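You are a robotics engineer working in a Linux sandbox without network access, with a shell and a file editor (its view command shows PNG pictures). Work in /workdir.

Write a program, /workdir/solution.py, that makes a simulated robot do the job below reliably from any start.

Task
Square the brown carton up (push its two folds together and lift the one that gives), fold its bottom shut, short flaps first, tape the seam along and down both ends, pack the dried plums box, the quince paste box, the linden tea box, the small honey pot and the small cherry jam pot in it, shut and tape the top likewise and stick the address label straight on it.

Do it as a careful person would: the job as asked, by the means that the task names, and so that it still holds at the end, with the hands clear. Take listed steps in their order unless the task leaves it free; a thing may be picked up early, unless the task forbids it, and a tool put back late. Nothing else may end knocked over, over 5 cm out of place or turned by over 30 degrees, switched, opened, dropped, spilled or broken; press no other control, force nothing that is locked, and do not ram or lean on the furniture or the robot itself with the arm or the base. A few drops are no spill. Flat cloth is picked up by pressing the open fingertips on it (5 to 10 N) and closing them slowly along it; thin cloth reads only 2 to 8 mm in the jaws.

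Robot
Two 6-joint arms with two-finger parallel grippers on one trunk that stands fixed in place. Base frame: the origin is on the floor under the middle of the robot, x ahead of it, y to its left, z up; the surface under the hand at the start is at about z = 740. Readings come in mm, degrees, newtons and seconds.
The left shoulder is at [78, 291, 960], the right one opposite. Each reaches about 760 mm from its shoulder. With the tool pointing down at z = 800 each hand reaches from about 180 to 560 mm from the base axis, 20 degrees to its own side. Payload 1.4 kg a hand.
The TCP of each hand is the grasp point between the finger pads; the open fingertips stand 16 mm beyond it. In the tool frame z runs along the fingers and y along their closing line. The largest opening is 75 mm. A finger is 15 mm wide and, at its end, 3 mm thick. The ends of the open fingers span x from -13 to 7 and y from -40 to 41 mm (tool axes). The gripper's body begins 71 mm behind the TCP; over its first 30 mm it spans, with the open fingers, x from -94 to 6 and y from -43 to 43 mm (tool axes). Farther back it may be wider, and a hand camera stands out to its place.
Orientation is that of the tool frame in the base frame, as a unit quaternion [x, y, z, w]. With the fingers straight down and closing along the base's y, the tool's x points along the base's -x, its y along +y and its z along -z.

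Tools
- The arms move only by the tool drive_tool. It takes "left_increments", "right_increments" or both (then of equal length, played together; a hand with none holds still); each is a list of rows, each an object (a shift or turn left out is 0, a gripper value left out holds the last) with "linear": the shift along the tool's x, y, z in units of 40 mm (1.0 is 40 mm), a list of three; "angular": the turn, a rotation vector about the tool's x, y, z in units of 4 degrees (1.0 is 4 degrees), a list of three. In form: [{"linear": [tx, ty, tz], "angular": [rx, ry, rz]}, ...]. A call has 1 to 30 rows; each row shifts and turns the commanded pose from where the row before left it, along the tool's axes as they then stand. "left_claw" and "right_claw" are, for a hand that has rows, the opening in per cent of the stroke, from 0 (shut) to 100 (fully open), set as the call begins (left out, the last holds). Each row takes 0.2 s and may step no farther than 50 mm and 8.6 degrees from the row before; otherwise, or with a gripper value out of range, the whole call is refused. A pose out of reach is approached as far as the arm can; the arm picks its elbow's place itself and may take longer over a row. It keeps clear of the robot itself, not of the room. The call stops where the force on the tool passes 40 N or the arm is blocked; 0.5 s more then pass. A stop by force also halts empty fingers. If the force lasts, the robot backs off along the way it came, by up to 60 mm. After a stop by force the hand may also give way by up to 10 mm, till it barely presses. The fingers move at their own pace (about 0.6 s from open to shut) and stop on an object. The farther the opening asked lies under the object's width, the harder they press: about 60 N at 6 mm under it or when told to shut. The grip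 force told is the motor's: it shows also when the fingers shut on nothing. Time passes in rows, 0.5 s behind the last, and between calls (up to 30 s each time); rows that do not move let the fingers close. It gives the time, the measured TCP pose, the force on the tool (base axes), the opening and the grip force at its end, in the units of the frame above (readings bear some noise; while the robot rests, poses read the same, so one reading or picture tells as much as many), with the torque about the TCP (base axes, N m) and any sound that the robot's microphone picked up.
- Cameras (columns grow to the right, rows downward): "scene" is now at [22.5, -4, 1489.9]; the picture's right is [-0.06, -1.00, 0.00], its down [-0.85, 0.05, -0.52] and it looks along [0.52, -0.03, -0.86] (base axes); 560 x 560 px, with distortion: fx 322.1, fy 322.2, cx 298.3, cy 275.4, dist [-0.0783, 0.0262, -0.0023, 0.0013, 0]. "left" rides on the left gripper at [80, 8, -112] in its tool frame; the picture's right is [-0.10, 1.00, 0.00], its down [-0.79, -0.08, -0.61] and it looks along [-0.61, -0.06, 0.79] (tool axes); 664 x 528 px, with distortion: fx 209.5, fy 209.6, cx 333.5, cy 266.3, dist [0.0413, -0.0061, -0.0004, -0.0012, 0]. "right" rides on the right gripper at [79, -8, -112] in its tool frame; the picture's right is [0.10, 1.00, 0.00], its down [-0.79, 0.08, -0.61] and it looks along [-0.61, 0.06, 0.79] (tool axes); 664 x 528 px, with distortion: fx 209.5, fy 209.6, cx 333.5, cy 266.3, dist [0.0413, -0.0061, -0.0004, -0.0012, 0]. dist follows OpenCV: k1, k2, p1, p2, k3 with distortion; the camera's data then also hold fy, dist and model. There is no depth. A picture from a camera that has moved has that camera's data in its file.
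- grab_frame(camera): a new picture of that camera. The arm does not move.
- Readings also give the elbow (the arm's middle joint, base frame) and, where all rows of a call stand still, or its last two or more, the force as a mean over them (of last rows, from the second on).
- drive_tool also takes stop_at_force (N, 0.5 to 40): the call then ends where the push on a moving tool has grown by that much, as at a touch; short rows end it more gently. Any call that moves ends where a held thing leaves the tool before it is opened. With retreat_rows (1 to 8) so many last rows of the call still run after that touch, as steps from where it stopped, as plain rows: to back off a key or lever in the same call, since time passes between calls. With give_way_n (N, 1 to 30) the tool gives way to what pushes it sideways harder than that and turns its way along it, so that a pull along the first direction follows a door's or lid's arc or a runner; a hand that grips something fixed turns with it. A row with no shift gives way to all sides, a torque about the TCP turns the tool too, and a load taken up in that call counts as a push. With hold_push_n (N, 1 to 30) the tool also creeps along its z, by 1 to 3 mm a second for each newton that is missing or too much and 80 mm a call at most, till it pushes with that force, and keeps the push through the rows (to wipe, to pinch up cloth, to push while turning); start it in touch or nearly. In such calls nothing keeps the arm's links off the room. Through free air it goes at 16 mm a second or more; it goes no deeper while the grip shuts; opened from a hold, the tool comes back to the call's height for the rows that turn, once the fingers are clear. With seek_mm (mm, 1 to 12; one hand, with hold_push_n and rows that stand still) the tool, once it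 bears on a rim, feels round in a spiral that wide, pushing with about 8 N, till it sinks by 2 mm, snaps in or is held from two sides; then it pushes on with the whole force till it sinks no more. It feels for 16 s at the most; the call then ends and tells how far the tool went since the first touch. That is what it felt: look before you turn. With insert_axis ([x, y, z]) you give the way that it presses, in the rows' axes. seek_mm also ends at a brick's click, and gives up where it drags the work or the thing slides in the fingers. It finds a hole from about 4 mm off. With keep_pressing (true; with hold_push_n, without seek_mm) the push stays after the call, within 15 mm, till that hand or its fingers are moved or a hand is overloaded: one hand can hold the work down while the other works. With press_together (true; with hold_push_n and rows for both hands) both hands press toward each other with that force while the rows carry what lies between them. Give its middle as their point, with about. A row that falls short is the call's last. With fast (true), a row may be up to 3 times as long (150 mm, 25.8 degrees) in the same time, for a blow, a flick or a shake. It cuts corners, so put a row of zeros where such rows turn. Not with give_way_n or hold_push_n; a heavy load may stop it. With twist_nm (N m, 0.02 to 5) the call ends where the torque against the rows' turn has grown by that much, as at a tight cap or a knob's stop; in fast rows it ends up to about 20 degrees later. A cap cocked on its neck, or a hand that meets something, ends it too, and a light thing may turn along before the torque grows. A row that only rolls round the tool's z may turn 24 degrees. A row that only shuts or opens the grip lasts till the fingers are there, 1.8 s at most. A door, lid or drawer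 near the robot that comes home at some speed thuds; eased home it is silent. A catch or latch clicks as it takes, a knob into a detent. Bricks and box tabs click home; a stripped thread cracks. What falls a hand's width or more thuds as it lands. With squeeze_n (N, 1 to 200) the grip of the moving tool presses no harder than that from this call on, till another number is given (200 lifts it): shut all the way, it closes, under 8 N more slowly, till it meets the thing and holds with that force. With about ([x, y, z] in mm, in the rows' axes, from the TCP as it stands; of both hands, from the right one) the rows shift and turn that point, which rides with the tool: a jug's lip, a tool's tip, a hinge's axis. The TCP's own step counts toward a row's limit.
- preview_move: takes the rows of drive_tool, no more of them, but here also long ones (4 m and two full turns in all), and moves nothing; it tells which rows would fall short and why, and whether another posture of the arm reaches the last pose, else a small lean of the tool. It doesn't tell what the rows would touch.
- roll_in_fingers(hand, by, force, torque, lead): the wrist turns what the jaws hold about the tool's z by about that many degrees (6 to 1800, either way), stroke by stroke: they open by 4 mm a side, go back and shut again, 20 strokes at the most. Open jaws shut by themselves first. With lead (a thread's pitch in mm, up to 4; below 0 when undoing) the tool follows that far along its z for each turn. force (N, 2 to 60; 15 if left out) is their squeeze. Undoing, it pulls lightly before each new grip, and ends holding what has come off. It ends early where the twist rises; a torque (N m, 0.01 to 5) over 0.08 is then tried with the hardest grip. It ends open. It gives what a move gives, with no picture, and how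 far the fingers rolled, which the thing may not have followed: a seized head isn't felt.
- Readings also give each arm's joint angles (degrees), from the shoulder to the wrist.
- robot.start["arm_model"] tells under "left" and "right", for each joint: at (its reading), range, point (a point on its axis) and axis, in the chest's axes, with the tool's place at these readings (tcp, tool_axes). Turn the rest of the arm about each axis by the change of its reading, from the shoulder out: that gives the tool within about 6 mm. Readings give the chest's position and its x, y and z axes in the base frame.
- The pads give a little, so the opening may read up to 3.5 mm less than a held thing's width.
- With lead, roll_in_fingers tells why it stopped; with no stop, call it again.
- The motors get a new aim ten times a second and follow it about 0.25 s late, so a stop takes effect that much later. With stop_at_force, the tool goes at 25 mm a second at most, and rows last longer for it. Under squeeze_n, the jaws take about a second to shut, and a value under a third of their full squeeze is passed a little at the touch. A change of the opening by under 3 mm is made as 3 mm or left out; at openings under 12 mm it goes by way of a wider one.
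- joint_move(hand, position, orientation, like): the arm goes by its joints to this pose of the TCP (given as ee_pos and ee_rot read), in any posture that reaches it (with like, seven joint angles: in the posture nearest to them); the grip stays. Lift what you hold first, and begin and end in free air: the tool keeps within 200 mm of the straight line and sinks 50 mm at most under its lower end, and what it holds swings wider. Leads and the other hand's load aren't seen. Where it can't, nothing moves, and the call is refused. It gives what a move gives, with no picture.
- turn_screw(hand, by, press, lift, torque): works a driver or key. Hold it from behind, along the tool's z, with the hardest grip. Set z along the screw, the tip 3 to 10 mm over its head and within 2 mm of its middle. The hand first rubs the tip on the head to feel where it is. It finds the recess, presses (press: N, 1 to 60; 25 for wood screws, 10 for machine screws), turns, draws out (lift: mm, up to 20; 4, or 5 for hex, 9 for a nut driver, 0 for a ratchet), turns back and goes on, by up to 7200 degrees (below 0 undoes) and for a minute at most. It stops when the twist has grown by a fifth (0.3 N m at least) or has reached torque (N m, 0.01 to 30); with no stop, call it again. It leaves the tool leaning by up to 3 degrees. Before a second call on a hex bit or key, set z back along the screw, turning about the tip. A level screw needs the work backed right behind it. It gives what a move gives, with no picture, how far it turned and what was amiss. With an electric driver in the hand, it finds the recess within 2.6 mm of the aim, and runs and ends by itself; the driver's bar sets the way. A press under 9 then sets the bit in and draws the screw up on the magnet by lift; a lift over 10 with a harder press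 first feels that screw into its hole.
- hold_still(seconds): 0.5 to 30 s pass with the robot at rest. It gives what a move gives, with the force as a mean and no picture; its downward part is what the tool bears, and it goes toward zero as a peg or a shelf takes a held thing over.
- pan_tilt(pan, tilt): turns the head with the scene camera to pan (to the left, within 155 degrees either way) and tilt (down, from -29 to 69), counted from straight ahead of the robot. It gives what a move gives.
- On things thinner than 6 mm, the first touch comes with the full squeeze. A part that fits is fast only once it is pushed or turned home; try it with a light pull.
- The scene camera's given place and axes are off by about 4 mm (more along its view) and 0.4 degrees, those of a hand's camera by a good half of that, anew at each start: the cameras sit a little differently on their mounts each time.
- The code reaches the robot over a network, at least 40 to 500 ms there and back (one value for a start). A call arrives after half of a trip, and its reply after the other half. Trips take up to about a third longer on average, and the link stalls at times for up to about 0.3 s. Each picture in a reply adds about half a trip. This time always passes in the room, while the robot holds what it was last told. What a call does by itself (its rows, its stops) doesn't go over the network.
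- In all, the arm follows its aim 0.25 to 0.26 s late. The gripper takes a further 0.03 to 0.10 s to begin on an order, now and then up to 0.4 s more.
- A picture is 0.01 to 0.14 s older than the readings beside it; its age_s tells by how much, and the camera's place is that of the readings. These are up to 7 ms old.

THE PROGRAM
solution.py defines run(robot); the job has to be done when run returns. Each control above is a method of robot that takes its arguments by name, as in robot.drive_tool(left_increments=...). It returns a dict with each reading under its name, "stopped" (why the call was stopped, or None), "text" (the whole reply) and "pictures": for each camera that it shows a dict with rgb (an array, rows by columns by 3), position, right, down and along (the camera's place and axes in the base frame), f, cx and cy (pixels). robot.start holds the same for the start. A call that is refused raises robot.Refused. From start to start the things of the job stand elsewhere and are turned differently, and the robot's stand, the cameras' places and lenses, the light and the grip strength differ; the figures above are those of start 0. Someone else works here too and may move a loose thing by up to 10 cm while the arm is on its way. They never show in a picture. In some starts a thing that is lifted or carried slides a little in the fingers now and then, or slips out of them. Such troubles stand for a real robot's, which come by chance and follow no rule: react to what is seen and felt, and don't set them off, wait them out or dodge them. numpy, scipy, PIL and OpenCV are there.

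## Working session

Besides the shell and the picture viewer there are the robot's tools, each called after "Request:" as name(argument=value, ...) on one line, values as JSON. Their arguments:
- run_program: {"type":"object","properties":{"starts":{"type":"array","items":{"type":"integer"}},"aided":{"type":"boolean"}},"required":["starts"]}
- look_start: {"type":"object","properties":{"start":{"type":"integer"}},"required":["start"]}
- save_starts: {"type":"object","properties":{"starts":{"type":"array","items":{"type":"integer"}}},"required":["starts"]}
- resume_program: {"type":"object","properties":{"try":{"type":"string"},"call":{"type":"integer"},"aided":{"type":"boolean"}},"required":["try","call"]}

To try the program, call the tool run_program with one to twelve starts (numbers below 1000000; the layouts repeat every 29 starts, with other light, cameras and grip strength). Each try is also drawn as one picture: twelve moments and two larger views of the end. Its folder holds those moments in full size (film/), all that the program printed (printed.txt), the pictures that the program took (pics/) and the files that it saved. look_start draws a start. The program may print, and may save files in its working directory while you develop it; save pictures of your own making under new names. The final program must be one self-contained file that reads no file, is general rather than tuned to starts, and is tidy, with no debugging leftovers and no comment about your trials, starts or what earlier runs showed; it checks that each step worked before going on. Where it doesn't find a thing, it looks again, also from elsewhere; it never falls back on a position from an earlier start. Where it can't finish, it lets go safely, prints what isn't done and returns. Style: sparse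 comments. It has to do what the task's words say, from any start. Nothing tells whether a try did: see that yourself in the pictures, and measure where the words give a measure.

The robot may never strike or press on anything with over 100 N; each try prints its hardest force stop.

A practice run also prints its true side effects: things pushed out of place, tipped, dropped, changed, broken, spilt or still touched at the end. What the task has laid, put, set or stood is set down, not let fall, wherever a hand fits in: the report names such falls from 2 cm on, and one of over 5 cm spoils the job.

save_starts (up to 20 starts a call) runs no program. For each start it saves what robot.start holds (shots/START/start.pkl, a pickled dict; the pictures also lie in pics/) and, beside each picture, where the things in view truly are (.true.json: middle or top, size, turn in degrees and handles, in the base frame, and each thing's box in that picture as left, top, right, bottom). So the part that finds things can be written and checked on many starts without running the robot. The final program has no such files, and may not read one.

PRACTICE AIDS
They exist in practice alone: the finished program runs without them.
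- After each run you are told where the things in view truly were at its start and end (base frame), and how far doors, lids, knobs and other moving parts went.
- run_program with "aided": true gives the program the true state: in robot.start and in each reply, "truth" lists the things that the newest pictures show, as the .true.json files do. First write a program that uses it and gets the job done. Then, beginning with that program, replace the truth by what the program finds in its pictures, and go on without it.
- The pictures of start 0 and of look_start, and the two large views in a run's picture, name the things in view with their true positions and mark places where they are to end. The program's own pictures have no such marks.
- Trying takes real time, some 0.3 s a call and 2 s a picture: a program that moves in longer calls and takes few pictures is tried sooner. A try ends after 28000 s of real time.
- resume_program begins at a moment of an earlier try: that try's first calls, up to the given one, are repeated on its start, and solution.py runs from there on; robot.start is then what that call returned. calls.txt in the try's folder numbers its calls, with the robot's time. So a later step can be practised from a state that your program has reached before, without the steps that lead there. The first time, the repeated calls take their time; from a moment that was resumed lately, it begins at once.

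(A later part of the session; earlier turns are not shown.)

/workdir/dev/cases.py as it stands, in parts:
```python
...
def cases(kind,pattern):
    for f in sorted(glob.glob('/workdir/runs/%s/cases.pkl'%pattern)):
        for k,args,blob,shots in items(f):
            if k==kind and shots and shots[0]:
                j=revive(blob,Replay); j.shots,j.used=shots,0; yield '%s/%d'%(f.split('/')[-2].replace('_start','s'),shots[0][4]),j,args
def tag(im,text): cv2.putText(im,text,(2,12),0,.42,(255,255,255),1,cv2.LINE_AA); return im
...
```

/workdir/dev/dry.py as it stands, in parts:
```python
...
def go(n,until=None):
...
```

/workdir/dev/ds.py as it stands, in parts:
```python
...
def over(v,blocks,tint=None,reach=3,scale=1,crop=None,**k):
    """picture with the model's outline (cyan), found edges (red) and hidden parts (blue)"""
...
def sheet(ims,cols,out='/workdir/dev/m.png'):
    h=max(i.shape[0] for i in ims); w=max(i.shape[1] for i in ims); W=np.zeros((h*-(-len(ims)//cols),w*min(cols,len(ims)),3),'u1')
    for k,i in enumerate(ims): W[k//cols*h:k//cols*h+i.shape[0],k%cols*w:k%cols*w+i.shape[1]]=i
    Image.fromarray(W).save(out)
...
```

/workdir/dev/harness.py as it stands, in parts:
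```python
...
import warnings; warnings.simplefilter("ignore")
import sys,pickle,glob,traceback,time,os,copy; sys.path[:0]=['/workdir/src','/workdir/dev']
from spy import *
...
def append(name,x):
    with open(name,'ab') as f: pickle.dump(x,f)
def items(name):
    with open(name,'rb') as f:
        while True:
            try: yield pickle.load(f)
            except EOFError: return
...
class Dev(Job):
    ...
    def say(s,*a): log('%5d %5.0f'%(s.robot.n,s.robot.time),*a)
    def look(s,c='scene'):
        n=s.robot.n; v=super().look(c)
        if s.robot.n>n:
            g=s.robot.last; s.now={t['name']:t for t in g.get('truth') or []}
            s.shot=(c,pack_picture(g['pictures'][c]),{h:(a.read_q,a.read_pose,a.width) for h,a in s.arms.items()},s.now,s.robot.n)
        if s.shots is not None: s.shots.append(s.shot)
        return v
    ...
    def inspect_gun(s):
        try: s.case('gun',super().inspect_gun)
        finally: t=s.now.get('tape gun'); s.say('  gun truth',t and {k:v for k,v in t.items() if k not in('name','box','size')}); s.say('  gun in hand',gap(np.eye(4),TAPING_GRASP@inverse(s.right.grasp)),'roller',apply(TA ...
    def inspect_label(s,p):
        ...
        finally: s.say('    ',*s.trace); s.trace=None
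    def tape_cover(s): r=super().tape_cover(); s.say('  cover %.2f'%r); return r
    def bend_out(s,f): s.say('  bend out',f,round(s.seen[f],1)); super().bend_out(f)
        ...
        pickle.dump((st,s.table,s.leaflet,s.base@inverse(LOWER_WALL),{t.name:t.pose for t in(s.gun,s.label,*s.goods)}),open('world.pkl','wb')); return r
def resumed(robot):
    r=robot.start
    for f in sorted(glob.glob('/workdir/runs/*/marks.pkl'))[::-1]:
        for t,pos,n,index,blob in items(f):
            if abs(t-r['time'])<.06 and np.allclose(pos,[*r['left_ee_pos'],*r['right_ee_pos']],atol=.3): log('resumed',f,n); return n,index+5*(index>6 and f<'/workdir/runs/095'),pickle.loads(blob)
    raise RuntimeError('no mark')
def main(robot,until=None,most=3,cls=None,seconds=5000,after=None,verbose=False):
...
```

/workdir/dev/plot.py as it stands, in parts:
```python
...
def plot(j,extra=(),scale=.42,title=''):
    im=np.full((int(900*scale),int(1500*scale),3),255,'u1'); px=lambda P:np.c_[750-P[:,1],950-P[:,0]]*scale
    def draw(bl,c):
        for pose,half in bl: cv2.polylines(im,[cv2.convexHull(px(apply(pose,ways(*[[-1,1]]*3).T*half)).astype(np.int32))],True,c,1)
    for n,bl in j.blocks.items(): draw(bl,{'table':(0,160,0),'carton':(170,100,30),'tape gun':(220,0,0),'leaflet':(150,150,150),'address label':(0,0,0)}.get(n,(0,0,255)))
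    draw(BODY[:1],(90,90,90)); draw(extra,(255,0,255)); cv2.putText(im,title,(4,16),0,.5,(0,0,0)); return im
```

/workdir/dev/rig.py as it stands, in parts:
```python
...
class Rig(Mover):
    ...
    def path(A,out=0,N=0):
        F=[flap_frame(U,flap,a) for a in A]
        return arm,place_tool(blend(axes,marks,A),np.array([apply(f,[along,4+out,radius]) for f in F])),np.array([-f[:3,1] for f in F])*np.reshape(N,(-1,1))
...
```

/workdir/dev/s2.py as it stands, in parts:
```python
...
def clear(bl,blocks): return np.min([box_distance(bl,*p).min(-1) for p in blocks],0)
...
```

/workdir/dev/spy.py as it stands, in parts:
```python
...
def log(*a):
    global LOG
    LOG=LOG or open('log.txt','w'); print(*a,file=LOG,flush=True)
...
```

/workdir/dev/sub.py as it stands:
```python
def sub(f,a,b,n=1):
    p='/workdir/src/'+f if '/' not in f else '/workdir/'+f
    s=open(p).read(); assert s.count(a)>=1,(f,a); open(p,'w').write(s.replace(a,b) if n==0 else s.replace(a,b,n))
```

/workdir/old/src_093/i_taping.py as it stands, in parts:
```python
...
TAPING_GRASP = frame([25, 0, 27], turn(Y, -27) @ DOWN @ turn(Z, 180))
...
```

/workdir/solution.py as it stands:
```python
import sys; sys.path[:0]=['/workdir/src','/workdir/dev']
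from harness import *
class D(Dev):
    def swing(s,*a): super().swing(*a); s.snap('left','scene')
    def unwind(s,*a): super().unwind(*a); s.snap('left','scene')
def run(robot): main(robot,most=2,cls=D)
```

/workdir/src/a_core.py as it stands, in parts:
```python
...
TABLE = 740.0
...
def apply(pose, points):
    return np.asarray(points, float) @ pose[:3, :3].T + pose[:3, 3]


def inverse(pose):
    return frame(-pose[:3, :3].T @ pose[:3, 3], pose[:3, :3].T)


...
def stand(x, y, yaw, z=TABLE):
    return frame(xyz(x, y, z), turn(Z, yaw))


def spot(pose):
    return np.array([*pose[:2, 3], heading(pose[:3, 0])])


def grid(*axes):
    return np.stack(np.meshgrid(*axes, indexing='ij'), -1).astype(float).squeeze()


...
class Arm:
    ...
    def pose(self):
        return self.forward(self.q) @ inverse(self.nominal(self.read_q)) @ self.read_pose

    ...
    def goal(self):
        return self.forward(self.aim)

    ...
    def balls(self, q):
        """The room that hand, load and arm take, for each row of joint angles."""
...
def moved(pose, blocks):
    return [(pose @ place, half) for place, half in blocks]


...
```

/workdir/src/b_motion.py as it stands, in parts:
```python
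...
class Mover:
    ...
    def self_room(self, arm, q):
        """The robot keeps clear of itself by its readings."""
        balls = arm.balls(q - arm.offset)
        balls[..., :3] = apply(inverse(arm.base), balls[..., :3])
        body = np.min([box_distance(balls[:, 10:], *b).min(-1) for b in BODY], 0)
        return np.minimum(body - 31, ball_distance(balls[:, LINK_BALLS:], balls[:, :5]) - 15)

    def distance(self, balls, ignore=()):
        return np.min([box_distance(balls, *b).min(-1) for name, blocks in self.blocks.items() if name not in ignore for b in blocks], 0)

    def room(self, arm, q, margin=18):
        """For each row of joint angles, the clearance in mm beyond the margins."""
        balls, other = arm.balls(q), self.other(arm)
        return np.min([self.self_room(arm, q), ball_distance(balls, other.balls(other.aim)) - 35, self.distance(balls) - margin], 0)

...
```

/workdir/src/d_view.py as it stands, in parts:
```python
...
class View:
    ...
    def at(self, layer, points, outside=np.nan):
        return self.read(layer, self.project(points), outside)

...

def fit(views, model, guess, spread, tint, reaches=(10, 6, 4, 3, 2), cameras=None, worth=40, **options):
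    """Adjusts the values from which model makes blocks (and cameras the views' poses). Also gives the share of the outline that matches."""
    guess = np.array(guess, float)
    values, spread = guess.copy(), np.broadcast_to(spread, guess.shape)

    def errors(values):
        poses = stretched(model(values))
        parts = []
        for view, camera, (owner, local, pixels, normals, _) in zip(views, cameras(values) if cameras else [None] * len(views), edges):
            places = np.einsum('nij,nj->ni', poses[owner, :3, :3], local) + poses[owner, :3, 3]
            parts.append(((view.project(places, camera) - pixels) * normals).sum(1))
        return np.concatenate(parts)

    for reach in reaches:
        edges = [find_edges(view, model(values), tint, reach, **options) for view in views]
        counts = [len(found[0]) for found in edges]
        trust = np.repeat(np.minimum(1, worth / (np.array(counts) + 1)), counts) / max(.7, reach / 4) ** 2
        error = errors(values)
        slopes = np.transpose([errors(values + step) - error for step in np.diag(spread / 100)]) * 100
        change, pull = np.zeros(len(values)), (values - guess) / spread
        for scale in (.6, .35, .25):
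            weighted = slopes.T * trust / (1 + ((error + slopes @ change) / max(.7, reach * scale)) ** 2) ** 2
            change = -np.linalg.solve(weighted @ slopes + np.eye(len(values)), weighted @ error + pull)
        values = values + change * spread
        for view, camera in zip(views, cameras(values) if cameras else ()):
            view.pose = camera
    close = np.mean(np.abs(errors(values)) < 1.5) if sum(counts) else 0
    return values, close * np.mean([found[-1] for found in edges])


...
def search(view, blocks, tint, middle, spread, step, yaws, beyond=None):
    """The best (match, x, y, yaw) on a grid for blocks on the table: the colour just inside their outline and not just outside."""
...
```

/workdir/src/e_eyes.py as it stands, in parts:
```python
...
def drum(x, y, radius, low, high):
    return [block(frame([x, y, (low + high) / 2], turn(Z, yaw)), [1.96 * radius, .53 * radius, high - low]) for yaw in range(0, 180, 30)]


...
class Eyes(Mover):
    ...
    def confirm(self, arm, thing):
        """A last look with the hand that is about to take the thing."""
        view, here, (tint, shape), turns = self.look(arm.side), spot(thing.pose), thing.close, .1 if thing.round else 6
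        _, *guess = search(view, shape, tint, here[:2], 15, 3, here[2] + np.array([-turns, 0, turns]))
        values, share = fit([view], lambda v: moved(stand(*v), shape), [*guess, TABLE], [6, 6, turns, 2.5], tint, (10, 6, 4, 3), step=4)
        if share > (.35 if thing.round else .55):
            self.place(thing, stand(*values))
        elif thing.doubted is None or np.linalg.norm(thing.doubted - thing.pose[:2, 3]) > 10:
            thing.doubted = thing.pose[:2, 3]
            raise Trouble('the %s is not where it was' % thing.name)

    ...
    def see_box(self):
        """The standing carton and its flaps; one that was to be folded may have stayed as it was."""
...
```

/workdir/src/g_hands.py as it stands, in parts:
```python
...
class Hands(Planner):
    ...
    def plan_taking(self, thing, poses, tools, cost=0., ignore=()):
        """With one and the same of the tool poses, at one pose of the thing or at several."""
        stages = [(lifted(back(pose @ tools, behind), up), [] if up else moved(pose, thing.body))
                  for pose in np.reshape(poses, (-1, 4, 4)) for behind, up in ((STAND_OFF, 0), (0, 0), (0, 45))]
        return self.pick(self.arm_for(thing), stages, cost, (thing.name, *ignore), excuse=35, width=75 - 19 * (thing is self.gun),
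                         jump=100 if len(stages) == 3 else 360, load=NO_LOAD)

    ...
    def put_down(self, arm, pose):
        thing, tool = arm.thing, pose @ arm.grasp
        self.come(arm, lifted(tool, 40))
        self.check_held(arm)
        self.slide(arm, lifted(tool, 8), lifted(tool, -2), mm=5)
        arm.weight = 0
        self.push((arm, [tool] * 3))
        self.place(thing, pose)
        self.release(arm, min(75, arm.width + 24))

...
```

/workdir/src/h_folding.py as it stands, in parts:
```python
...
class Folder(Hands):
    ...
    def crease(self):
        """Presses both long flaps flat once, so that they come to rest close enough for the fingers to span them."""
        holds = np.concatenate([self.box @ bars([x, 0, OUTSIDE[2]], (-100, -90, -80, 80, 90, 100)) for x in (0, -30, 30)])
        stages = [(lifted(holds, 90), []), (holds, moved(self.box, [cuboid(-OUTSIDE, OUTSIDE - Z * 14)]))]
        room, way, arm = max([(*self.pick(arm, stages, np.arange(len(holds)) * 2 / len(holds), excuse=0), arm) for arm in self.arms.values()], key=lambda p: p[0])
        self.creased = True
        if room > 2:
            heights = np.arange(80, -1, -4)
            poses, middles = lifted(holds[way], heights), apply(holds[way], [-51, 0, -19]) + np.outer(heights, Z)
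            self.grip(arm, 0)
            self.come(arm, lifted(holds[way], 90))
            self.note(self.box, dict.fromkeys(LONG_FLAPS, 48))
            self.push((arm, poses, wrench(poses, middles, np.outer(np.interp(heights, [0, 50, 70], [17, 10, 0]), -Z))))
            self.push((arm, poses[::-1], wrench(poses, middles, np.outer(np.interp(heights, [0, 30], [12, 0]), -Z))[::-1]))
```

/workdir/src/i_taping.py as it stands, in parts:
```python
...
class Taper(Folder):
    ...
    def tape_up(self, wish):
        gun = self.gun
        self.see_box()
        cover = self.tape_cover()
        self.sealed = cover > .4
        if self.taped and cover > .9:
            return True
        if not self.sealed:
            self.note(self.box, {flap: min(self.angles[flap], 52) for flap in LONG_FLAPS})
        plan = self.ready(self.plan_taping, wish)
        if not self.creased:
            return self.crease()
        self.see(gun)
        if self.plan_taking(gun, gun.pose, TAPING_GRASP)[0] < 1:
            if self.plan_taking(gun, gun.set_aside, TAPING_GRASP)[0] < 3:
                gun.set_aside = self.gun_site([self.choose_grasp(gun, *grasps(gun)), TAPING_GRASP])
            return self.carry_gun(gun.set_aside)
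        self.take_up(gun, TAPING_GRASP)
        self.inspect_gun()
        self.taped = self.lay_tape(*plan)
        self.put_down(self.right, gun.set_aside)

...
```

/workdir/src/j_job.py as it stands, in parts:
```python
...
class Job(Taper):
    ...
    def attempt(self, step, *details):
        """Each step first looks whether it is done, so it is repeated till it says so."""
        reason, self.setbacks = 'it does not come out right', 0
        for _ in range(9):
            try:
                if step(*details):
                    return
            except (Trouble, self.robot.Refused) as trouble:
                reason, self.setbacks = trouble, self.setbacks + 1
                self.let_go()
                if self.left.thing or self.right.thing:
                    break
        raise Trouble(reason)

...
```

```bash
cd /workdir; cat > /tmp/e.py <<'EOF'
import sys; sys.path[:0]=['/workdir/dev']
from sub import sub
sub('dev/harness.py',"<.06 and np.allclose(pos,[*r['left_ee_pos'],*r['right_ee_pos']],atol=.3): log('resumed',f,n);","<.26 and np.allclose(pos,[*r['left_ee_pos'],*r['right_ee_pos']],atol=4) and (not RUN or RUN in f): log('resumed',f,n,t-r['time'],np.subtract(pos,[*r['left_ee_pos'],*r['right_ee_pos']]));")
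sub('dev/harness.py',"def resumed(robot):\n    r=robot.start","def resumed(robot):\n    r=robot.start; RUN=os.getcwd().split('_')[-1]+'/' if 'start' in os.getcwd() else ''")
sub('dev/harness.py',"raise RuntimeError('no mark')","raise RuntimeError('no mark %s %s %s'%(r['time'],r['left_ee_pos'],os.getcwd()))")
EOF
python3 /tmp/e.py; cat /tmp/dry.txt
```

```text
0: ok sim 1464s cpu 63s calls 442
  tape the bottom                           184s cpu   11s  r=10; ! roll arms 27; ! roll arms 25; put [ 530. -475. -110.]
3: ok sim 1516s cpu 108s calls 461
  stick the label on                        159s cpu    6s  drag [420. -45. 126.]; r=16; ! take_label left address label 1; label [ -0. -33.] 180.0
4: ok sim 1539s cpu 73s calls 466
  stick the label on                        157s cpu    7s  drag [450. -30. 120.]; r=5; ! take_label left address label -0; label [-0. 33.] 180.0
6: ok sim 1603s cpu 58s calls 486
  tape the bottom                           213s cpu   10s  carry [ 490. -135.  132.]; r=10; ! roll arms 27; ! roll arms 26; put [ 455. -580.   60.]
5: ok sim 1562s cpu 71s calls 469
  tape the bottom                           214s cpu   10s  carry [ 490. -135.  132.]; r=10; ! roll arms 27; ! roll arms 26; put [ 500. -445. -120.]
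8: FAIL sim 138s cpu 6s calls 44
  square the carton up                        0s cpu    0s  TROUBLE there is no room to square the carton up [('square_up', 94), ('lay_out', 84), ('enough', 38)]
7: FAIL sim 709s cpu 42s calls 217
  square the carton up                       96s cpu    4s  drag [ 405. -145.    6.]; ! square_up right cherry jam pot -1; ! square_up right cherry jam pot -2
  tape the bottom                           220s cpu   10s  carry [ 460. -120.  132.]; r=11; ! roll arms 25; put [ 290. -520.   10.]
  turn the carton over                       46s cpu   10s  r=9; TROUBLE no free way for the left hand [('turn_over', 223), ('see_box', 25), ('park', 115), ('travel', 123)]
11: ok sim 1488s cpu 44s calls 454
  square the carton up                      101s cpu    2s  ! drag right self -25; drag [ 405. -115.   12.]
  tape the bottom                           187s cpu    6s  r=10; ! roll arms 27; ! roll arms 26; put [ 530. -595.   30.]
10: ok sim 1495s cpu 82s calls 455
  tape the bottom                           212s cpu   10s  carry [ 490. -135.  132.]; r=10; ! roll arms 27; ! roll arms 25; put [ 545. -535.   40.]
13: FAIL sim 477s cpu 28s calls 131
  square the carton up                      101s cpu    3s  ! drag right self -7; drag [ 390. -130.    0.]
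  tape the bottom                            29s cpu    5s  carry [ 415. -120.  102.]; TROUBLE there is no room to work on the carton [('tape_up', 189), ('ready', 56), ('ready', 224), ('enough', 38)]
14: ok sim 1541s cpu 41s calls 465
  tape the bottom                           213s cpu    9s  carry [ 490. -135.  132.]; r=10; ! roll arms 27; ! roll arms 26; put [ 485. -445. -120.]
16: ok sim 1557s cpu 47s calls 471
  tape the bottom                           215s cpu    9s  carry [ 490. -135.  132.]; r=10; ! roll arms 27; ! roll arms 25; put [ 530. -430. -110.]
19: ok sim 1485s cpu 37s calls 455
  tape the bottom                           184s cpu    5s  r=10; ! roll arms 27; ! roll arms 25; put [ 455. -610.   50.]
21: ok sim 1482s cpu 50s calls 451
  stick the label on                        156s cpu    3s  drag [435.  15. 108.]; r=15; ! take_label left address label 1; label [  0. -33.] 180.0
22: ok sim 1489s cpu 46s calls 455
  tape the bottom                           183s cpu    4s  r=10; ! roll arms 27; ! roll arms 26; put [ 575. -505.   40.]
```

Request:
resume_program(try="093_start28", call=716, aided=true)

```text
start 28: the program ran to its end; ended at 2162 s after 599 calls; force stops 0; side effects: none; picture: runs/096_start28/film.png
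truly, at the start (base frame, mm): brown carton middle [402.0, 63.0, 742.0], turned -59.0 degrees; dried plums box middle [410.0, 269.0, 758.0], turned 41.0 degrees; brown carton inside top [363.0, 40.0, 818.0], turned -59.0 degrees; quince paste box middle [296.0, 293.0, 754.0], turned 124.0 degrees; linden tea box middle [469.0, 417.0, 760.0], turned -125.0 degrees; small honey pot middle [368.0, -485.0, 761.0], turned -91.0 degrees; small cherry jam pot middle [573.0, -508.0, 761.0], turned 69.0 degrees; address label middle [537.0, 275.0, 815.0], turned -85.0 degrees; red tape gun middle [412.0, -305.0, 769.0], turned -6.0 degrees; brown carton right bottom flap middle [423.0, -140.0, 744.0], turned to -0.0 degrees (shut 90.0, open 0.0); brown carton back bottom flap middle [401.0, -111.0, 751.0], turned to 0.0 degrees (shut 90.0, open 0.0); label feeder middle [563.0, 277.0, 777.0], turned -85.0 degrees
truly, at the end (base frame, mm): address label middle [486.0, -63.0, 845.0], turned -151.0 degrees
truly, parts that move: brown carton right bottom flap turns from 90 (shut) to 0 (open) degrees: -0 at the start, -0 to 89.9 on the way, 89.7 at the end; brown carton back bottom flap turns from 90 (shut) to 0 (open) degrees: 0 at the start, 0 to 90.1 on the way, 90 at the end; brown carton left top flap turns from 90 (shut) to 0 (open) degrees: 1.3 at the start, 1.3 to 138 on the way, 90 at the end; brown carton left wall turns from 90 (shut) to 0 (open) degrees: 89.8 at the start, 89.7 to 89.8 on the way, 89.7 at the end; brown carton back top flap turns from 90 (shut) to 0 (open) degrees: 4.8 at the start, -22.9 to 90.3 on the way, 90.1 at the end; brown carton back wall turns from 90 (shut) to 0 (open) degrees: 90.2 at the start, 90.2 to 90.3 on the way, 90.3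 at the end; brown carton left bottom flap turns from 90 (shut) to 0 (open) degrees: 89.8 at the start, 89.7 to 89.8 on the way, 89.7 at the end; brown carton front top flap turns from 90 (shut) to 0 (open) degrees: -1 at the start, -1 to 90.3 on the way, 90.3 at the end
ALL DONE; troubles 2; sim 2162 s, real 2198 s
```

```bash
cd /workdir; grep -v "^ *[0-9]* *[0-9]* *(" runs/096_start28/log.txt | cut -c1-230
```

```text
resumed /workdir/runs/093_start28/marks.pkl 716 0.0 [-0.7 -0.7 -0.4 -0.2 -0.1 -0.2]
  717  1192 MARK 25 fold the short flaps of the top
  718  1192   box [407.1  12.4  67.1] [0, 0, 5, 0] expected [406.8  12.2  67.3] [0, 0, 5, 0]
  718  1192    truth  
  718  1192   bend out (0, 1) 2.6
  718  1192   ready room 11
  731  1214   grip left 2.5
  734  1217    truth snap [406.0, 14.0] 67 bb=90 bt=-23 bw=90 ft=-1 lt=1 lw=90 rt=-0 rw=90
  739  1223    truth snap [406.0, 14.0] 67 bb=90 bt=-7 bw=90 ft=-1 lb=90 lt=1 rt=-0 rw=90
  744  1233   box [406.6  12.6  67.2] [0, 0, -7, 0] expected [407.1  12.4  67.1] [0, 0, -7, 0]
  744  1233    truth  [406.0, 14.0] 67 
  744  1233   ready room 15
  763  1278 MARK 25 fold the short flaps of the top
  770  1290   box [406.8  12.9  67.1] [74, 78, -7, 0] expected [406.6  12.6  67.2] [78, 78, -7, 0]
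  770  1290    truth  [406.0, 14.0] 67 
  771  1292 MARK 26 fold a long flap of the top
  772  1292   box [406.6  12.7  67.3] [74, 78, -7, 0] expected [406.8  12.9  67.1] [74, 78, -7, 0]
  772  1292    truth  [406.0, 14.0] 67 
  772  1292   carry [406.6  12.7  67.3] [ 485. -115.   92.]
  787  1318   grip left 2.5
  792  1329       l release:67<carry:203<ready:222<fold_long:236<att [ 406. -100.  926.] err [10. -7. -9. -0. -2.  1.] lag 12
  793  1331       l park:115<locate:236<see_box:259<ready:223<fold_l [ 408. -102.  955.] err [11. -8. -4. -1. -3.  1.] lag 4
  796  1337   box [ 483.5 -117.    92.1] [74, 68, -7, 0] expected [ 485. -115.   92.] [74, 78, -7, 0]
  796  1337    truth  
  796  1337   ready room 10
  810  1357   grip left 2.5
  823  1377    truth snap [ 481.9 -116.5   91.9] z 792.0 skew -0 [102.8, 107.9, 38.0, -1.0]
  830  1392    truth snap [ 482.2 -116.8   91.5] z 792.1 skew -0 [88.9, 88.9, 77.5, -1.0]
  835  1398    truth snap [ 484.9 -116.8   92.9] z 792.3 skew -0 [85.4, 85.8, 37.5, -1.0]
  836  1399 MARK 26 fold a long flap of the top
  840  1407   box [ 486.4 -117.2   93.4] [86, 86, 37, 0] expected [ 483.5 -117.    92.1] [86, 86, 37, 0]
  840  1407    truth  
  841  1409 MARK 27 fold the other long flap of the top
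  842  1409   box [ 486.2 -117.3   93.3] [86, 86, 37, 0] expected [ 486.4 -117.2   93.4] [86, 86, 37, 0]
  842  1409    truth  
  842  1409   ready room 13
  856  1430   grip left 2.5
  859  1434    truth snap [ 485.7 -116.4   92.5] z 792.1 skew -0 [85.7, 85.8, 37.0, 36.7]
  862  1438    truth snap [ 485.5 -116.4   93.3] z 792.1 skew -0 [88.9, 88.9, 37.0, 77.7]
  867  1444    truth snap [ 487.  -117.5   92.5] z 792.3 skew -0 [86.0, 85.8, 37.0, 39.0]
  868  1445 MARK 27 fold the other long flap of the top
  872  1454   box [ 487.8 -118.3   93. ] [86, 86, 37, 37] expected [ 486.2 -117.3   93.3] [86, 86, 37, 37]
  872  1454    truth  
  873  1456 MARK 28 tape the top
  874  1456   box [ 487.9 -118.2   92.9] [86, 86, 37, 37] expected [ 487.8 -118.3   93. ] [86, 86, 37, 37]
  874  1456    truth  
  874  1456   cover 0.00
  874  1456   carry [ 487.9 -118.2   92.9] [ 490. -135.  132.]
  889  1478   grip left 2.5
  898  1496   box [ 489.8 -137.3  132. ] [86, 86, 28, 37] expected [ 490. -135.  132.] [86, 86, 37, 37]
  898  1496    truth  
  898  1496   ready room 11
   TEXT 905 stopped in row 23 (left hand): the arm was blocked (hand on something outside); the commanded pose is now the measured one
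  907  1522       l crease:269<tape_up:191<attempt:228 [528. -99. 913.] err [ -2.   2. -24.   2.   2.  -1.] lag 35
  908  1523 MARK 28 tape the top
  913  1533   box [ 489.9 -137.5  131.8] [86, 86, 48, 48] expected [ 489.8 -137.3  132. ] [86, 86, 48, 48]
  913  1533    truth  
  913  1533   cover 0.00
  913  1533   ready room 11
  913  1533   see tape gun [ 568.9 -538.9   43.1] err None
  926  1550 TROUBLE Trouble('the tape gun is not where it was') confirm:215<reach:55<take_up:87<carry_gun:69<tape_up:196<attempt:228
  929  1550    truth snap [ 488.1 -136.8  131.9] z 792.2 skew -0 [None, 86.8, 47.0, None]
  935  1561 MARK 28 tape the top
  936  1561   box [ 490.  -137.5  131.9] [86, 86, 48, 48] expected [ 489.9 -137.5  131.8] [86, 86, 48, 48]
  936  1561    truth  
  936  1561   cover 0.00
  936  1561   ready room 11
  936  1561   see tape gun [ 568.9 -539.    43.1] err None
  944  1572   confirm tape gun moved [0. 0. 0.] err [ 3.7 -0.8  0.1]
  952  1583   grip right 21.8
  954  1586   put tape gun [ 562.  -538.1   40.5]
  961  1595       r put_down:109<carry_gun:70<tape_up:196<attempt:22 [ 577. -535.  782.] err [ 6. -5. 18. -2. -2.  0.] lag 12
  965  1601 MARK 28 tape the top
  969  1606   box [ 489.9 -137.3  131.8] [86, 86, 48, 48] expected [ 490.  -137.5  131.9] [86, 86, 48, 48]
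  969  1606    truth  
  969  1606   cover 0.00
  969  1606   ready room 11
  969  1606   see tape gun [ 565.5 -548.1   42.9] err None
  977  1618   confirm tape gun moved [0. 0. 0.] err [ 3.3 -0.9 -0.1]
  985  1628   grip right 22.0
  987  1632   put tape gun [ 562.  -538.1   40.5]
  992  1639       r put_down:109<carry_gun:70<tape_up:196<attempt:22 [ 577. -533.  782.] err [ 6. -3. 18. -1. -2.  0.] lag 18
  996  1644 MARK 28 tape the top
 1000  1650   box [ 490.  -137.5  131.8] [86, 86, 48, 48] expected [ 489.9 -137.3  131.8] [86, 86, 48, 48]
 1000  1650    truth  
 1000  1650   cover 0.00
 1000  1650   ready room 11
 1000  1650   see tape gun [ 565.5 -548.6   43.6] err None
 1008  1662 TROUBLE Trouble('the tape gun is not where it was') confirm:215<reach:55<take_up:87<carry_gun:69<tape_up:196<attempt:228
 1011  1662    truth snap [ 488.1 -136.8  131.9] z 792.2 skew -0 [None, 86.8, 47.0, None]
 1019  1673 MARK 28 tape the top
 1020  1673   box [ 490.  -137.4  131.8] [86, 86, 48, 48] expected [ 490.  -137.5  131.8] [86, 86, 48, 48]
 1020  1673    truth  
 1020  1673   cover 0.00
 1020  1673   ready room 10
 1020  1673   see tape gun [ 565.5 -548.7   43.5] err None
 1028  1685   confirm tape gun moved [0. 0. 0.] err [ 4.3 -1.4  0.5]
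 1036  1695   grip right 21.8
 1038  1698   put tape gun [ 562.  -538.1   40.5]
 1048  1712 MARK 28 tape the top
 1052  1718   box [ 489.9 -137.5  131.8] [86, 86, 48, 48] expected [ 490.  -137.4  131.8] [86, 86, 48, 48]
 1052  1718    truth  
 1052  1718   cover 0.00
 1052  1718   ready room 10
 1052  1718   see tape gun [ 559.5 -547.4   39.4] err None
 1059  1728   confirm tape gun moved [-1.6  2.1 -0.3] err [2.5 1.2 0.1]
 1067  1738   grip right 21.8
 1069  1741       r take_up:94<tape_up:197<attempt:228 [ 575. -520.  797.] err [ -2.  10. -15.   2.   1.   1.] lag 58
 1071  1742   gun truth None
 1071  1742   gun in hand [-0.8  0.  -3.1 -0.2 -0.3  0.1] roller [-1.   0.4 -1.8]
 1086  1770   gun truth None
 1086  1770   gun in hand [-2.7 -0.3 -4.3 -0.3  2.5  0. ] roller [ -1.7  -0.1 -13.2]
 1092  1776   felt [0.8 0.  0. ]
 1121  1818   felt [0.  0.  3.1]
 1150  1860   tape (np.float64(5.0), np.float64(-62.0)) True 14 False
 1150  1860   put tape gun [ 562.  -538.1   40.5]
   TEXT 1152 heard: snap
 1164  1891 MARK 28 tape the top
 1167  1895   box [ 490.1 -137.6  132. ] [90, 90, 90, 90] expected [ 489.9 -137.5  131.8] [90, 90, 90, 90]
 1167  1895    truth  
 1167  1895   cover 1.00
 1168  1896 MARK 29 stick the label on
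 1169  1896   box [ 489.  -137.   131.8] [90, 90, 90, 90] expected [ 490.1 -137.6  132. ] [90, 90, 90, 90]
 1169  1896    truth  
 1169  1896   see address label [536.2 274.5   4.8] err [-0.8 -0.5 -0.2]
 1184  1924       l drag:157<ready:220<take_label:131<stick_label:16 [449.  31. 864.] err [  8. -10.   6.  -2.  -1.  -0.] lag 7
 1185  1925   drag [ 489.  -137.   131.8] [450. -60. 120.]
 1190  1934   box [457.2 -70.7 121.6] [90, 90, 90, 90] expected [450. -60. 120.] [90, 90, 90, 90]
 1190  1934    truth  
 1190  1934   ready room 17
 1190  1934   see address label [536.1 274.6   4.7] err [-0.9 -0.4 -0.3]
 1196  1945   confirm address label moved [-5.8  1.4 -0.3] err [-6.7  0.9 -0.6]
 1202  1953   grip left 0.2
 1213  1974   label in hand [(array([ 1.7,  3. , -0.8,  0.1, 13.3]), np.float64(0.68)), (array([-5.7,  0.4,  9.9, -0. ,  7.4]), np.float64(0.53)), (array([ 1.6,  3. , -1. ,  0.1, 13. ]), np.float64(0.68))] truth ([496.0, -68.0, 91
 1246  2067 MARK 29 stick the label on
 1249  2072   box [459.1 -70.6 121.1] [90, 90, 90, 90] expected [457.2 -70.7 121.6] [90, 90, 90, 90]
 1249  2072    truth  
 1249  2072   label truth in box (array([ -7.4, -27. ,  52.8]), np.float64(-2.1455425195328246), 0) planned [  0. -33.]
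 1250  2074 MARK 30 put the tape gun back
 1251  2074   see tape gun [ 564.9 -541.7   44.8] err None
 1263  2089   confirm tape gun moved [0. 0. 0.] err [ 3.8 -0.8  0.8]
 1271  2100   grip right 21.8
 1273  2103       r take_up:94<carry_gun:69<move_gun:73<attempt:228 [ 568. -527.  796.] err [ -5.   6. -15.   1.   1.   1.] lag 59
 1273  2103   put tape gun [ 350. -535.  -10.]
 1283  2119 MARK 30 put the tape gun back
 1287  2124   see tape gun [ 348.2 -534.1  -10. ] err [ 3.3 -2.7  0. ]
 1295  2133   confirm tape gun moved [-3.5  1.9 -0.1] err [-0.3 -0.7 -0.1]
 1301  2141   grip right 21.8
 1303  2145   put tape gun [ 348.1 -316.5   -5.9]
 1311  2158 MARK 30 put the tape gun back
 1315  2162   see tape gun [ 355.5 -316.7   -5.5] err None
 1315  2162 END ALL DONE
```

```bash
cd /workdir; export OMP_NUM_THREADS=1 OPENBLAS_NUM_THREADS=1; tail -n +28 /tmp/dry.txt | cut -c1-200; cat > /tmp/a.py <<'EOF'
import sys; sys.path[:0]=['/workdir/src','/workdir/dev']
from cases import *
import e_eyes
F=e_eyes.fit; out=[]
def spy(*a,**k): out.append(F(*a,**k)); return out[-1]
e_eyes.fit=spy; ims=[]
for name,j,(side,t) in cases('confirm','096_*'):
    if t!='tape gun': continue
    p=j.gun.pose
    try: j.confirm(j.arms[side],j.gun)
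    except Trouble: pass
    v,sh=out[-1]; print(name,v[:3]-spot(p),v[3],round(sh,2))
    if len(ims)<2 or name.endswith('1059'): ims.append(tag(over(j.view,moved(stand(*v),j.gun.marks)),name))
for name,j,_ in cases('gun','096_*'):
    out.clear(); import i_taping; i_taping.fit=spy; j.inspect_gun(); print(name,[(v.round(1),round(s,2)) for v,s in out])
    ims.append(tag(over(j.view,moved(j.right.pose@inverse(j.right.grasp),HUB+j.gun.marks[:1]+drum(206,-33,12,5,53))),name))
sheet(ims,3)
for name,j,_ in cases('box','096_*'):
    if not name.endswith('1167'): continue
    j.see_box(); v=j.view; c=v.at(v.colour,apply(j.box,grid(np.linspace(-100,100,5),np.arange(-60,61,2),OUTSIDE[2])))@[1,-1,0]; w=np.clip(c-np.median(c[:,:8])-.15,0,.2); print(w@np.arange(-60,61,2)/w.sum(1))
EOF
python3 /tmp/a.py
```

```text
  tape the bottom                           215s cpu    9s  carry [ 490. -135.  132.]; r=10; ! roll arms 27; ! roll arms 25; put [ 530. -430. -110.]
19: ok sim 1485s cpu 37s calls 455
  tape the bottom                           184s cpu    5s  r=10; ! roll arms 27; ! roll arms 25; put [ 455. -610.   50.]
21: ok sim 1482s cpu 50s calls 451
  stick the label on                        156s cpu    3s  drag [435.  15. 108.]; r=15; ! take_label left address label 1; label [  0. -33.] 180.0
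22: ok sim 1489s cpu 46s calls 455
  tape the bottom                           183s cpu    4s  r=10; ! roll arms 27; ! roll arms 26; put [ 575. -505.   40.]
096s28/926 [-5.2 -2.1 -0.2] 744.8512058499578 0.27
096s28/944 [-7.3  0.   1.4] 745.0704647893658 0.28
096s28/977 [-17.3  11.3   3.2] 744.5290213151875 0.3
096s28/1008 [-17.5   9.8   2.8] 744.922701620242 0.3
096s28/1028 [-18.3   9.3  10.8] 743.9186263602509 0.4
096s28/1059 [-1.6  2.1 -0.3] 740.1912284348612 0.73
096s28/1263 [-10.3   2.5   3.8] 743.4579828529685 0.32
096s28/1295 [-3.5  1.9 -0.1] 742.6930027178516 0.89
096s28/1071 [(array([-1. ,  0.2, -2.9, -0.2, -0.3,  0.1]), np.float64(0.76)), (array([-0.9, -0. , -3.2, -0.2, -0.5,  0.2]), np.float64(0.76)), (array([-1.2,  0.1, -2.4, -0.1, -0. ,  0.1]), np.float64(0.78)), (array([-0.9,  0.2, -3.3, -0.2, -0.6,  0. ]), np.float64(0.76))]
096s28/1086 [(array([-1.6, -0.1, -5.4, -0.3,  2.5,  0. ]), np.float64(0.81)), (array([-1.5, -0.3, -5.6, -0.3,  2.4,  0.1]), np.float64(0.84)), (array([-1.7, -0.1, -5. , -0.3,  2.8,  0. ]), np.float64(0.8)), (array([-1.5, -0.1, -5.8, -0.3,  2.3,  0. ]), np.float64(0.83))]
[ 0.8  0.5  0.4 -0.1 -0.2]
```

View /workdir/dev/m.png

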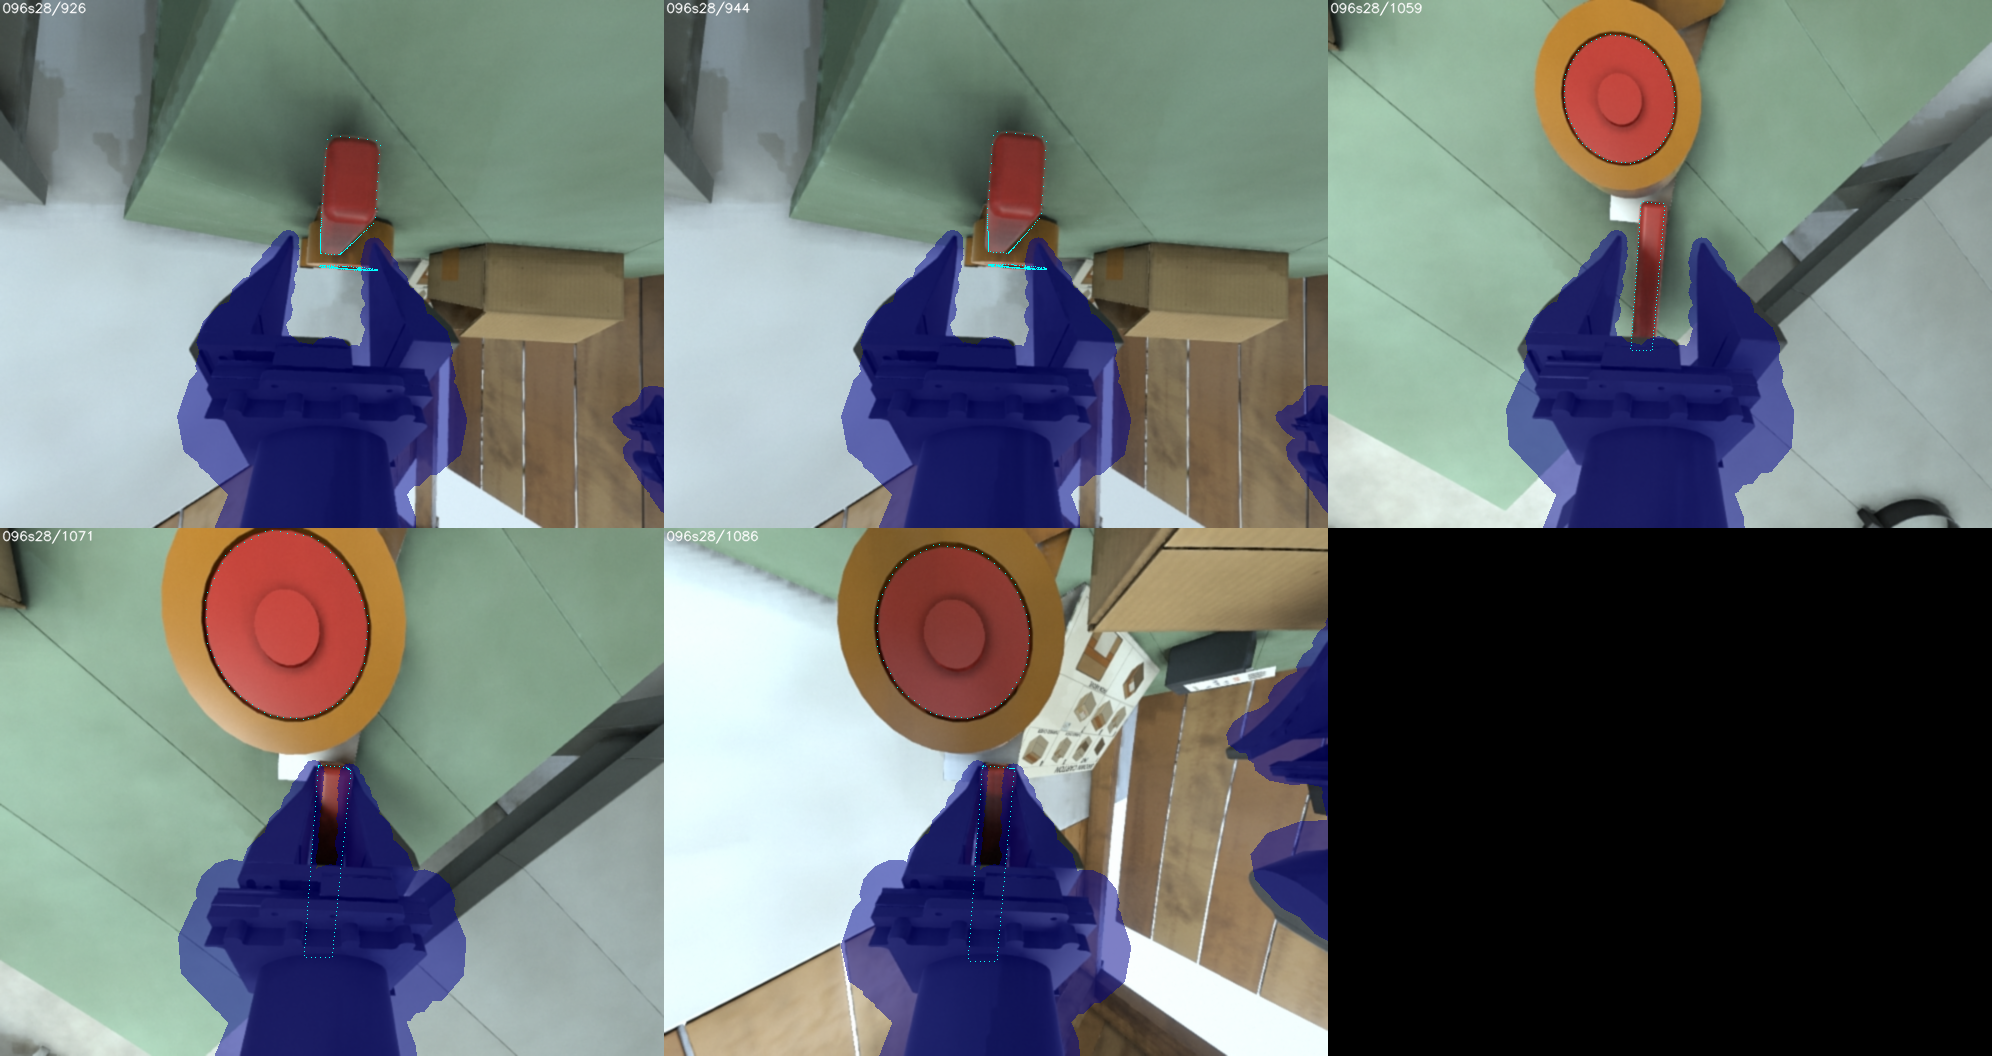

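```bash
cd /workdir; export OMP_NUM_THREADS=1 OPENBLAS_NUM_THREADS=1; pgrep -f dry.py | wc -l; tail -n +35 /tmp/dry.txt | cut -c1-200;  cat > /tmp/e.py <<'EOF'
import sys; sys.path[:0]=['/workdir/dev']
from sub import sub
sub('e_eyes.py',"""        _, *guess = search(view, shape, tint, here[:2], 15""","""        shape = [b for b in shape if b[1][2] > 2 or view.pose[2, 3] > TABLE + 130] or shape      # thin marks do not show from low down
        _, *guess = search(view, shape, tint, here[:2], 15""")
sub('g_hands.py',"""        arm.weight = 0
""","""        arm.weight, arm.bias = 0, np.zeros(6)
""")
sub('h_folding.py',"""[17, 10, 0]), -Z))))""","""[15, 10, 0]), -Z))), rest=0)""")
sub('dev/harness.py',"r=super().tape_cover(); s.say('  cover %.2f'%r); return r","""
        r=super().tape_cover(); v=s.look(); y=np.arange(-60,61,2); c=v.at(v.colour,apply(s.box,grid([-100,0,100],y,OUTSIDE[2])))@[1,-1,0]; w=np.clip(c-np.median(c[:,np.r_[:8,-8:0]])-.15,0,.2)
        if r: s.say('  cover %.2f'%r,'offset',w@y/w.sum(1))
        return r""")
sub('dev/harness.py',"""t=s.now.get('tape gun'); s.say('  gun truth',t and {k:v for k,v in t.items() if k not in('name','box','size')}); ""","")
EOF
python3 /tmp/e.py; python3 /tmp/a.py 2>&1 | head -8; cat dev/plot.py | head -30
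```

```text
0
096s28/926 [-4.2  2.   1.1] 742.5711119287655 0.31
096s28/944 [-4.4  2.6  1. ] 742.30267320166 0.24
096s28/977 [-2.5 -1.8 -1.8] 743.6996553058142 0.16
096s28/1008 [-2.4 -3.  -1.9] 743.702499062169 0.36
096s28/1028 [-1.3 -3.6 -3. ] 742.9525360535449 0.45
096s28/1059 [-1.6  2.1 -0.3] 740.1912284348612 0.73
096s28/1263 [ 0.1 -5.2 -4.4] 742.3371466900257 0.38
096s28/1295 [-5.5  1.9 -0.3] 746.0274038888066 0.83
"""top view of a job's blocks: plot(j) -> image"""
import cv2,numpy as np
from a_core import *
def plot(j,extra=(),scale=.42,title=''):
    im=np.full((int(900*scale),int(1500*scale),3),255,'u1'); px=lambda P:np.c_[750-P[:,1],950-P[:,0]]*scale
    def draw(bl,c):
        for pose,half in bl: cv2.polylines(im,[cv2.convexHull(px(apply(pose,ways(*[[-1,1]]*3).T*half)).astype(np.int32))],True,c,1)
    for n,bl in j.blocks.items(): draw(bl,{'table':(0,160,0),'carton':(170,100,30),'tape gun':(220,0,0),'leaflet':(150,150,150),'address label':(0,0,0)}.get(n,(0,0,255)))
    draw(BODY[:1],(90,90,90)); draw(extra,(255,0,255)); cv2.putText(im,title,(4,16),0,.5,(0,0,0)); return im
```

```bash
cd /workdir; export OMP_NUM_THREADS=1 OPENBLAS_NUM_THREADS=1; cat > /tmp/e.py <<'EOF'
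import sys; sys.path[:0]=['/workdir/dev']
from sub import sub
sub('d_view.py',"cameras=None, worth=40, **options","cameras=None, worth=40, near=1.5, **options")
sub('d_view.py',"np.abs(errors(values)) < 1.5)","np.abs(errors(values)) < near)")
sub('e_eyes.py',"tint, (10, 6, 4, 3), step=4)\n","tint, (10, 6, 4, 4), near=4 if low else 1.5, step=4)\n")
sub('e_eyes.py',"""        shape = [b for b in shape if b[1][2] > 2 or view.pose[2, 3] > TABLE + 130] or shape      # thin marks do not show from low down
""","""        low = thing is self.gun and view.pose[2, 3] < TABLE + 120
        shape = shape[:1] if low else shape      # the gun's hub does not show from low down
""")
sub('i_taping.py',"""            if self.plan_taking(gun, gun.set_aside, TAPING_GRASP)[0] < 3:
                gun.set_aside = self""","""            gun.set_aside = self""")
sub('j_job.py',"for _ in range(9):","for _ in range(11):")
EOF
python3 /tmp/e.py; python3 /tmp/a.py 2>&1 | head -8; cat > /tmp/b.py <<'EOF'
import sys; sys.path[:0]=['/workdir/src','/workdir/dev']
from dry import *
from plot import plot
from ds import sheet
ims=[]
for n in 8,13,7:
    j=go(n); ims.append(plot(j,title=str(n)))
    if n==7:
        for a in j.arms.values(): print(a.side,a.aim,a.goal[:3,3],j.room(a,[a.aim]),j.self_room(a,np.array([a.aim])),j.distance(a.balls(a.aim)))
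sheet(ims,3)
EOF
python3 /tmp/b.py
```

```text
096s28/926 [-4.3  2.1  1.1] 742.5120148300667 0.38
096s28/944 [-4.4  2.6  1. ] 742.3042200121639 0.37
096s28/977 [-2.3 -2.  -2. ] 743.6948447073199 0.28
096s28/1008 [-2.4 -2.9 -2. ] 743.6493527349942 0.54
096s28/1028 [-1.2 -3.4 -3.1] 742.8420330624996 0.58
096s28/1059 [-1.6  2.  -0.3] 740.1983613201384 0.72
096s28/1263 [ 0.1 -5.2 -4.4] 742.3079111508747 0.55
096s28/1295 [-5.3  1.9 -0.3] 745.7170327455336 0.94
8: FAIL sim 138s cpu 5s calls 44
  square the carton up                        0s cpu    0s  TROUBLE there is no room to square the carton up [('square_up', 94), ('lay_out', 84), ('enough', 38)]
13: FAIL sim 477s cpu 27s calls 131
  square the carton up                      101s cpu    2s  ! drag right self -7; drag [ 390. -130.    0.]
  tape the bottom                            29s cpu    5s  carry [ 415. -120.  102.]; TROUBLE there is no room to work on the carton [('tape_up', 189), ('ready', 56), ('ready', 224), ('enough', 38)]
7: FAIL sim 709s cpu 39s calls 217
  square the carton up                       96s cpu    3s  drag [ 405. -145.    6.]; ! square_up right cherry jam pot -1; ! square_up right cherry jam pot -2
  tape the bottom                           219s cpu    8s  carry [ 460. -120.  132.]; r=11; ! roll arms 25; put [ 290. -520.   10.]
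  turn the carton over                       46s cpu   11s  r=9; TROUBLE no free way for the left hand [('turn_over', 222), ('see_box', 25), ('park', 115), ('travel', 123)]
left [ -1.85  41.22 121.99  14.8   30.02  92.3 ] [393.29 144.62 822.59] [-2.39] [163.93] [15.61]
right [-60. -10.  85.  78.  90.   0.] [ 192.36 -529.68 1107.47] [77.43] [77.43] [174.58]
```

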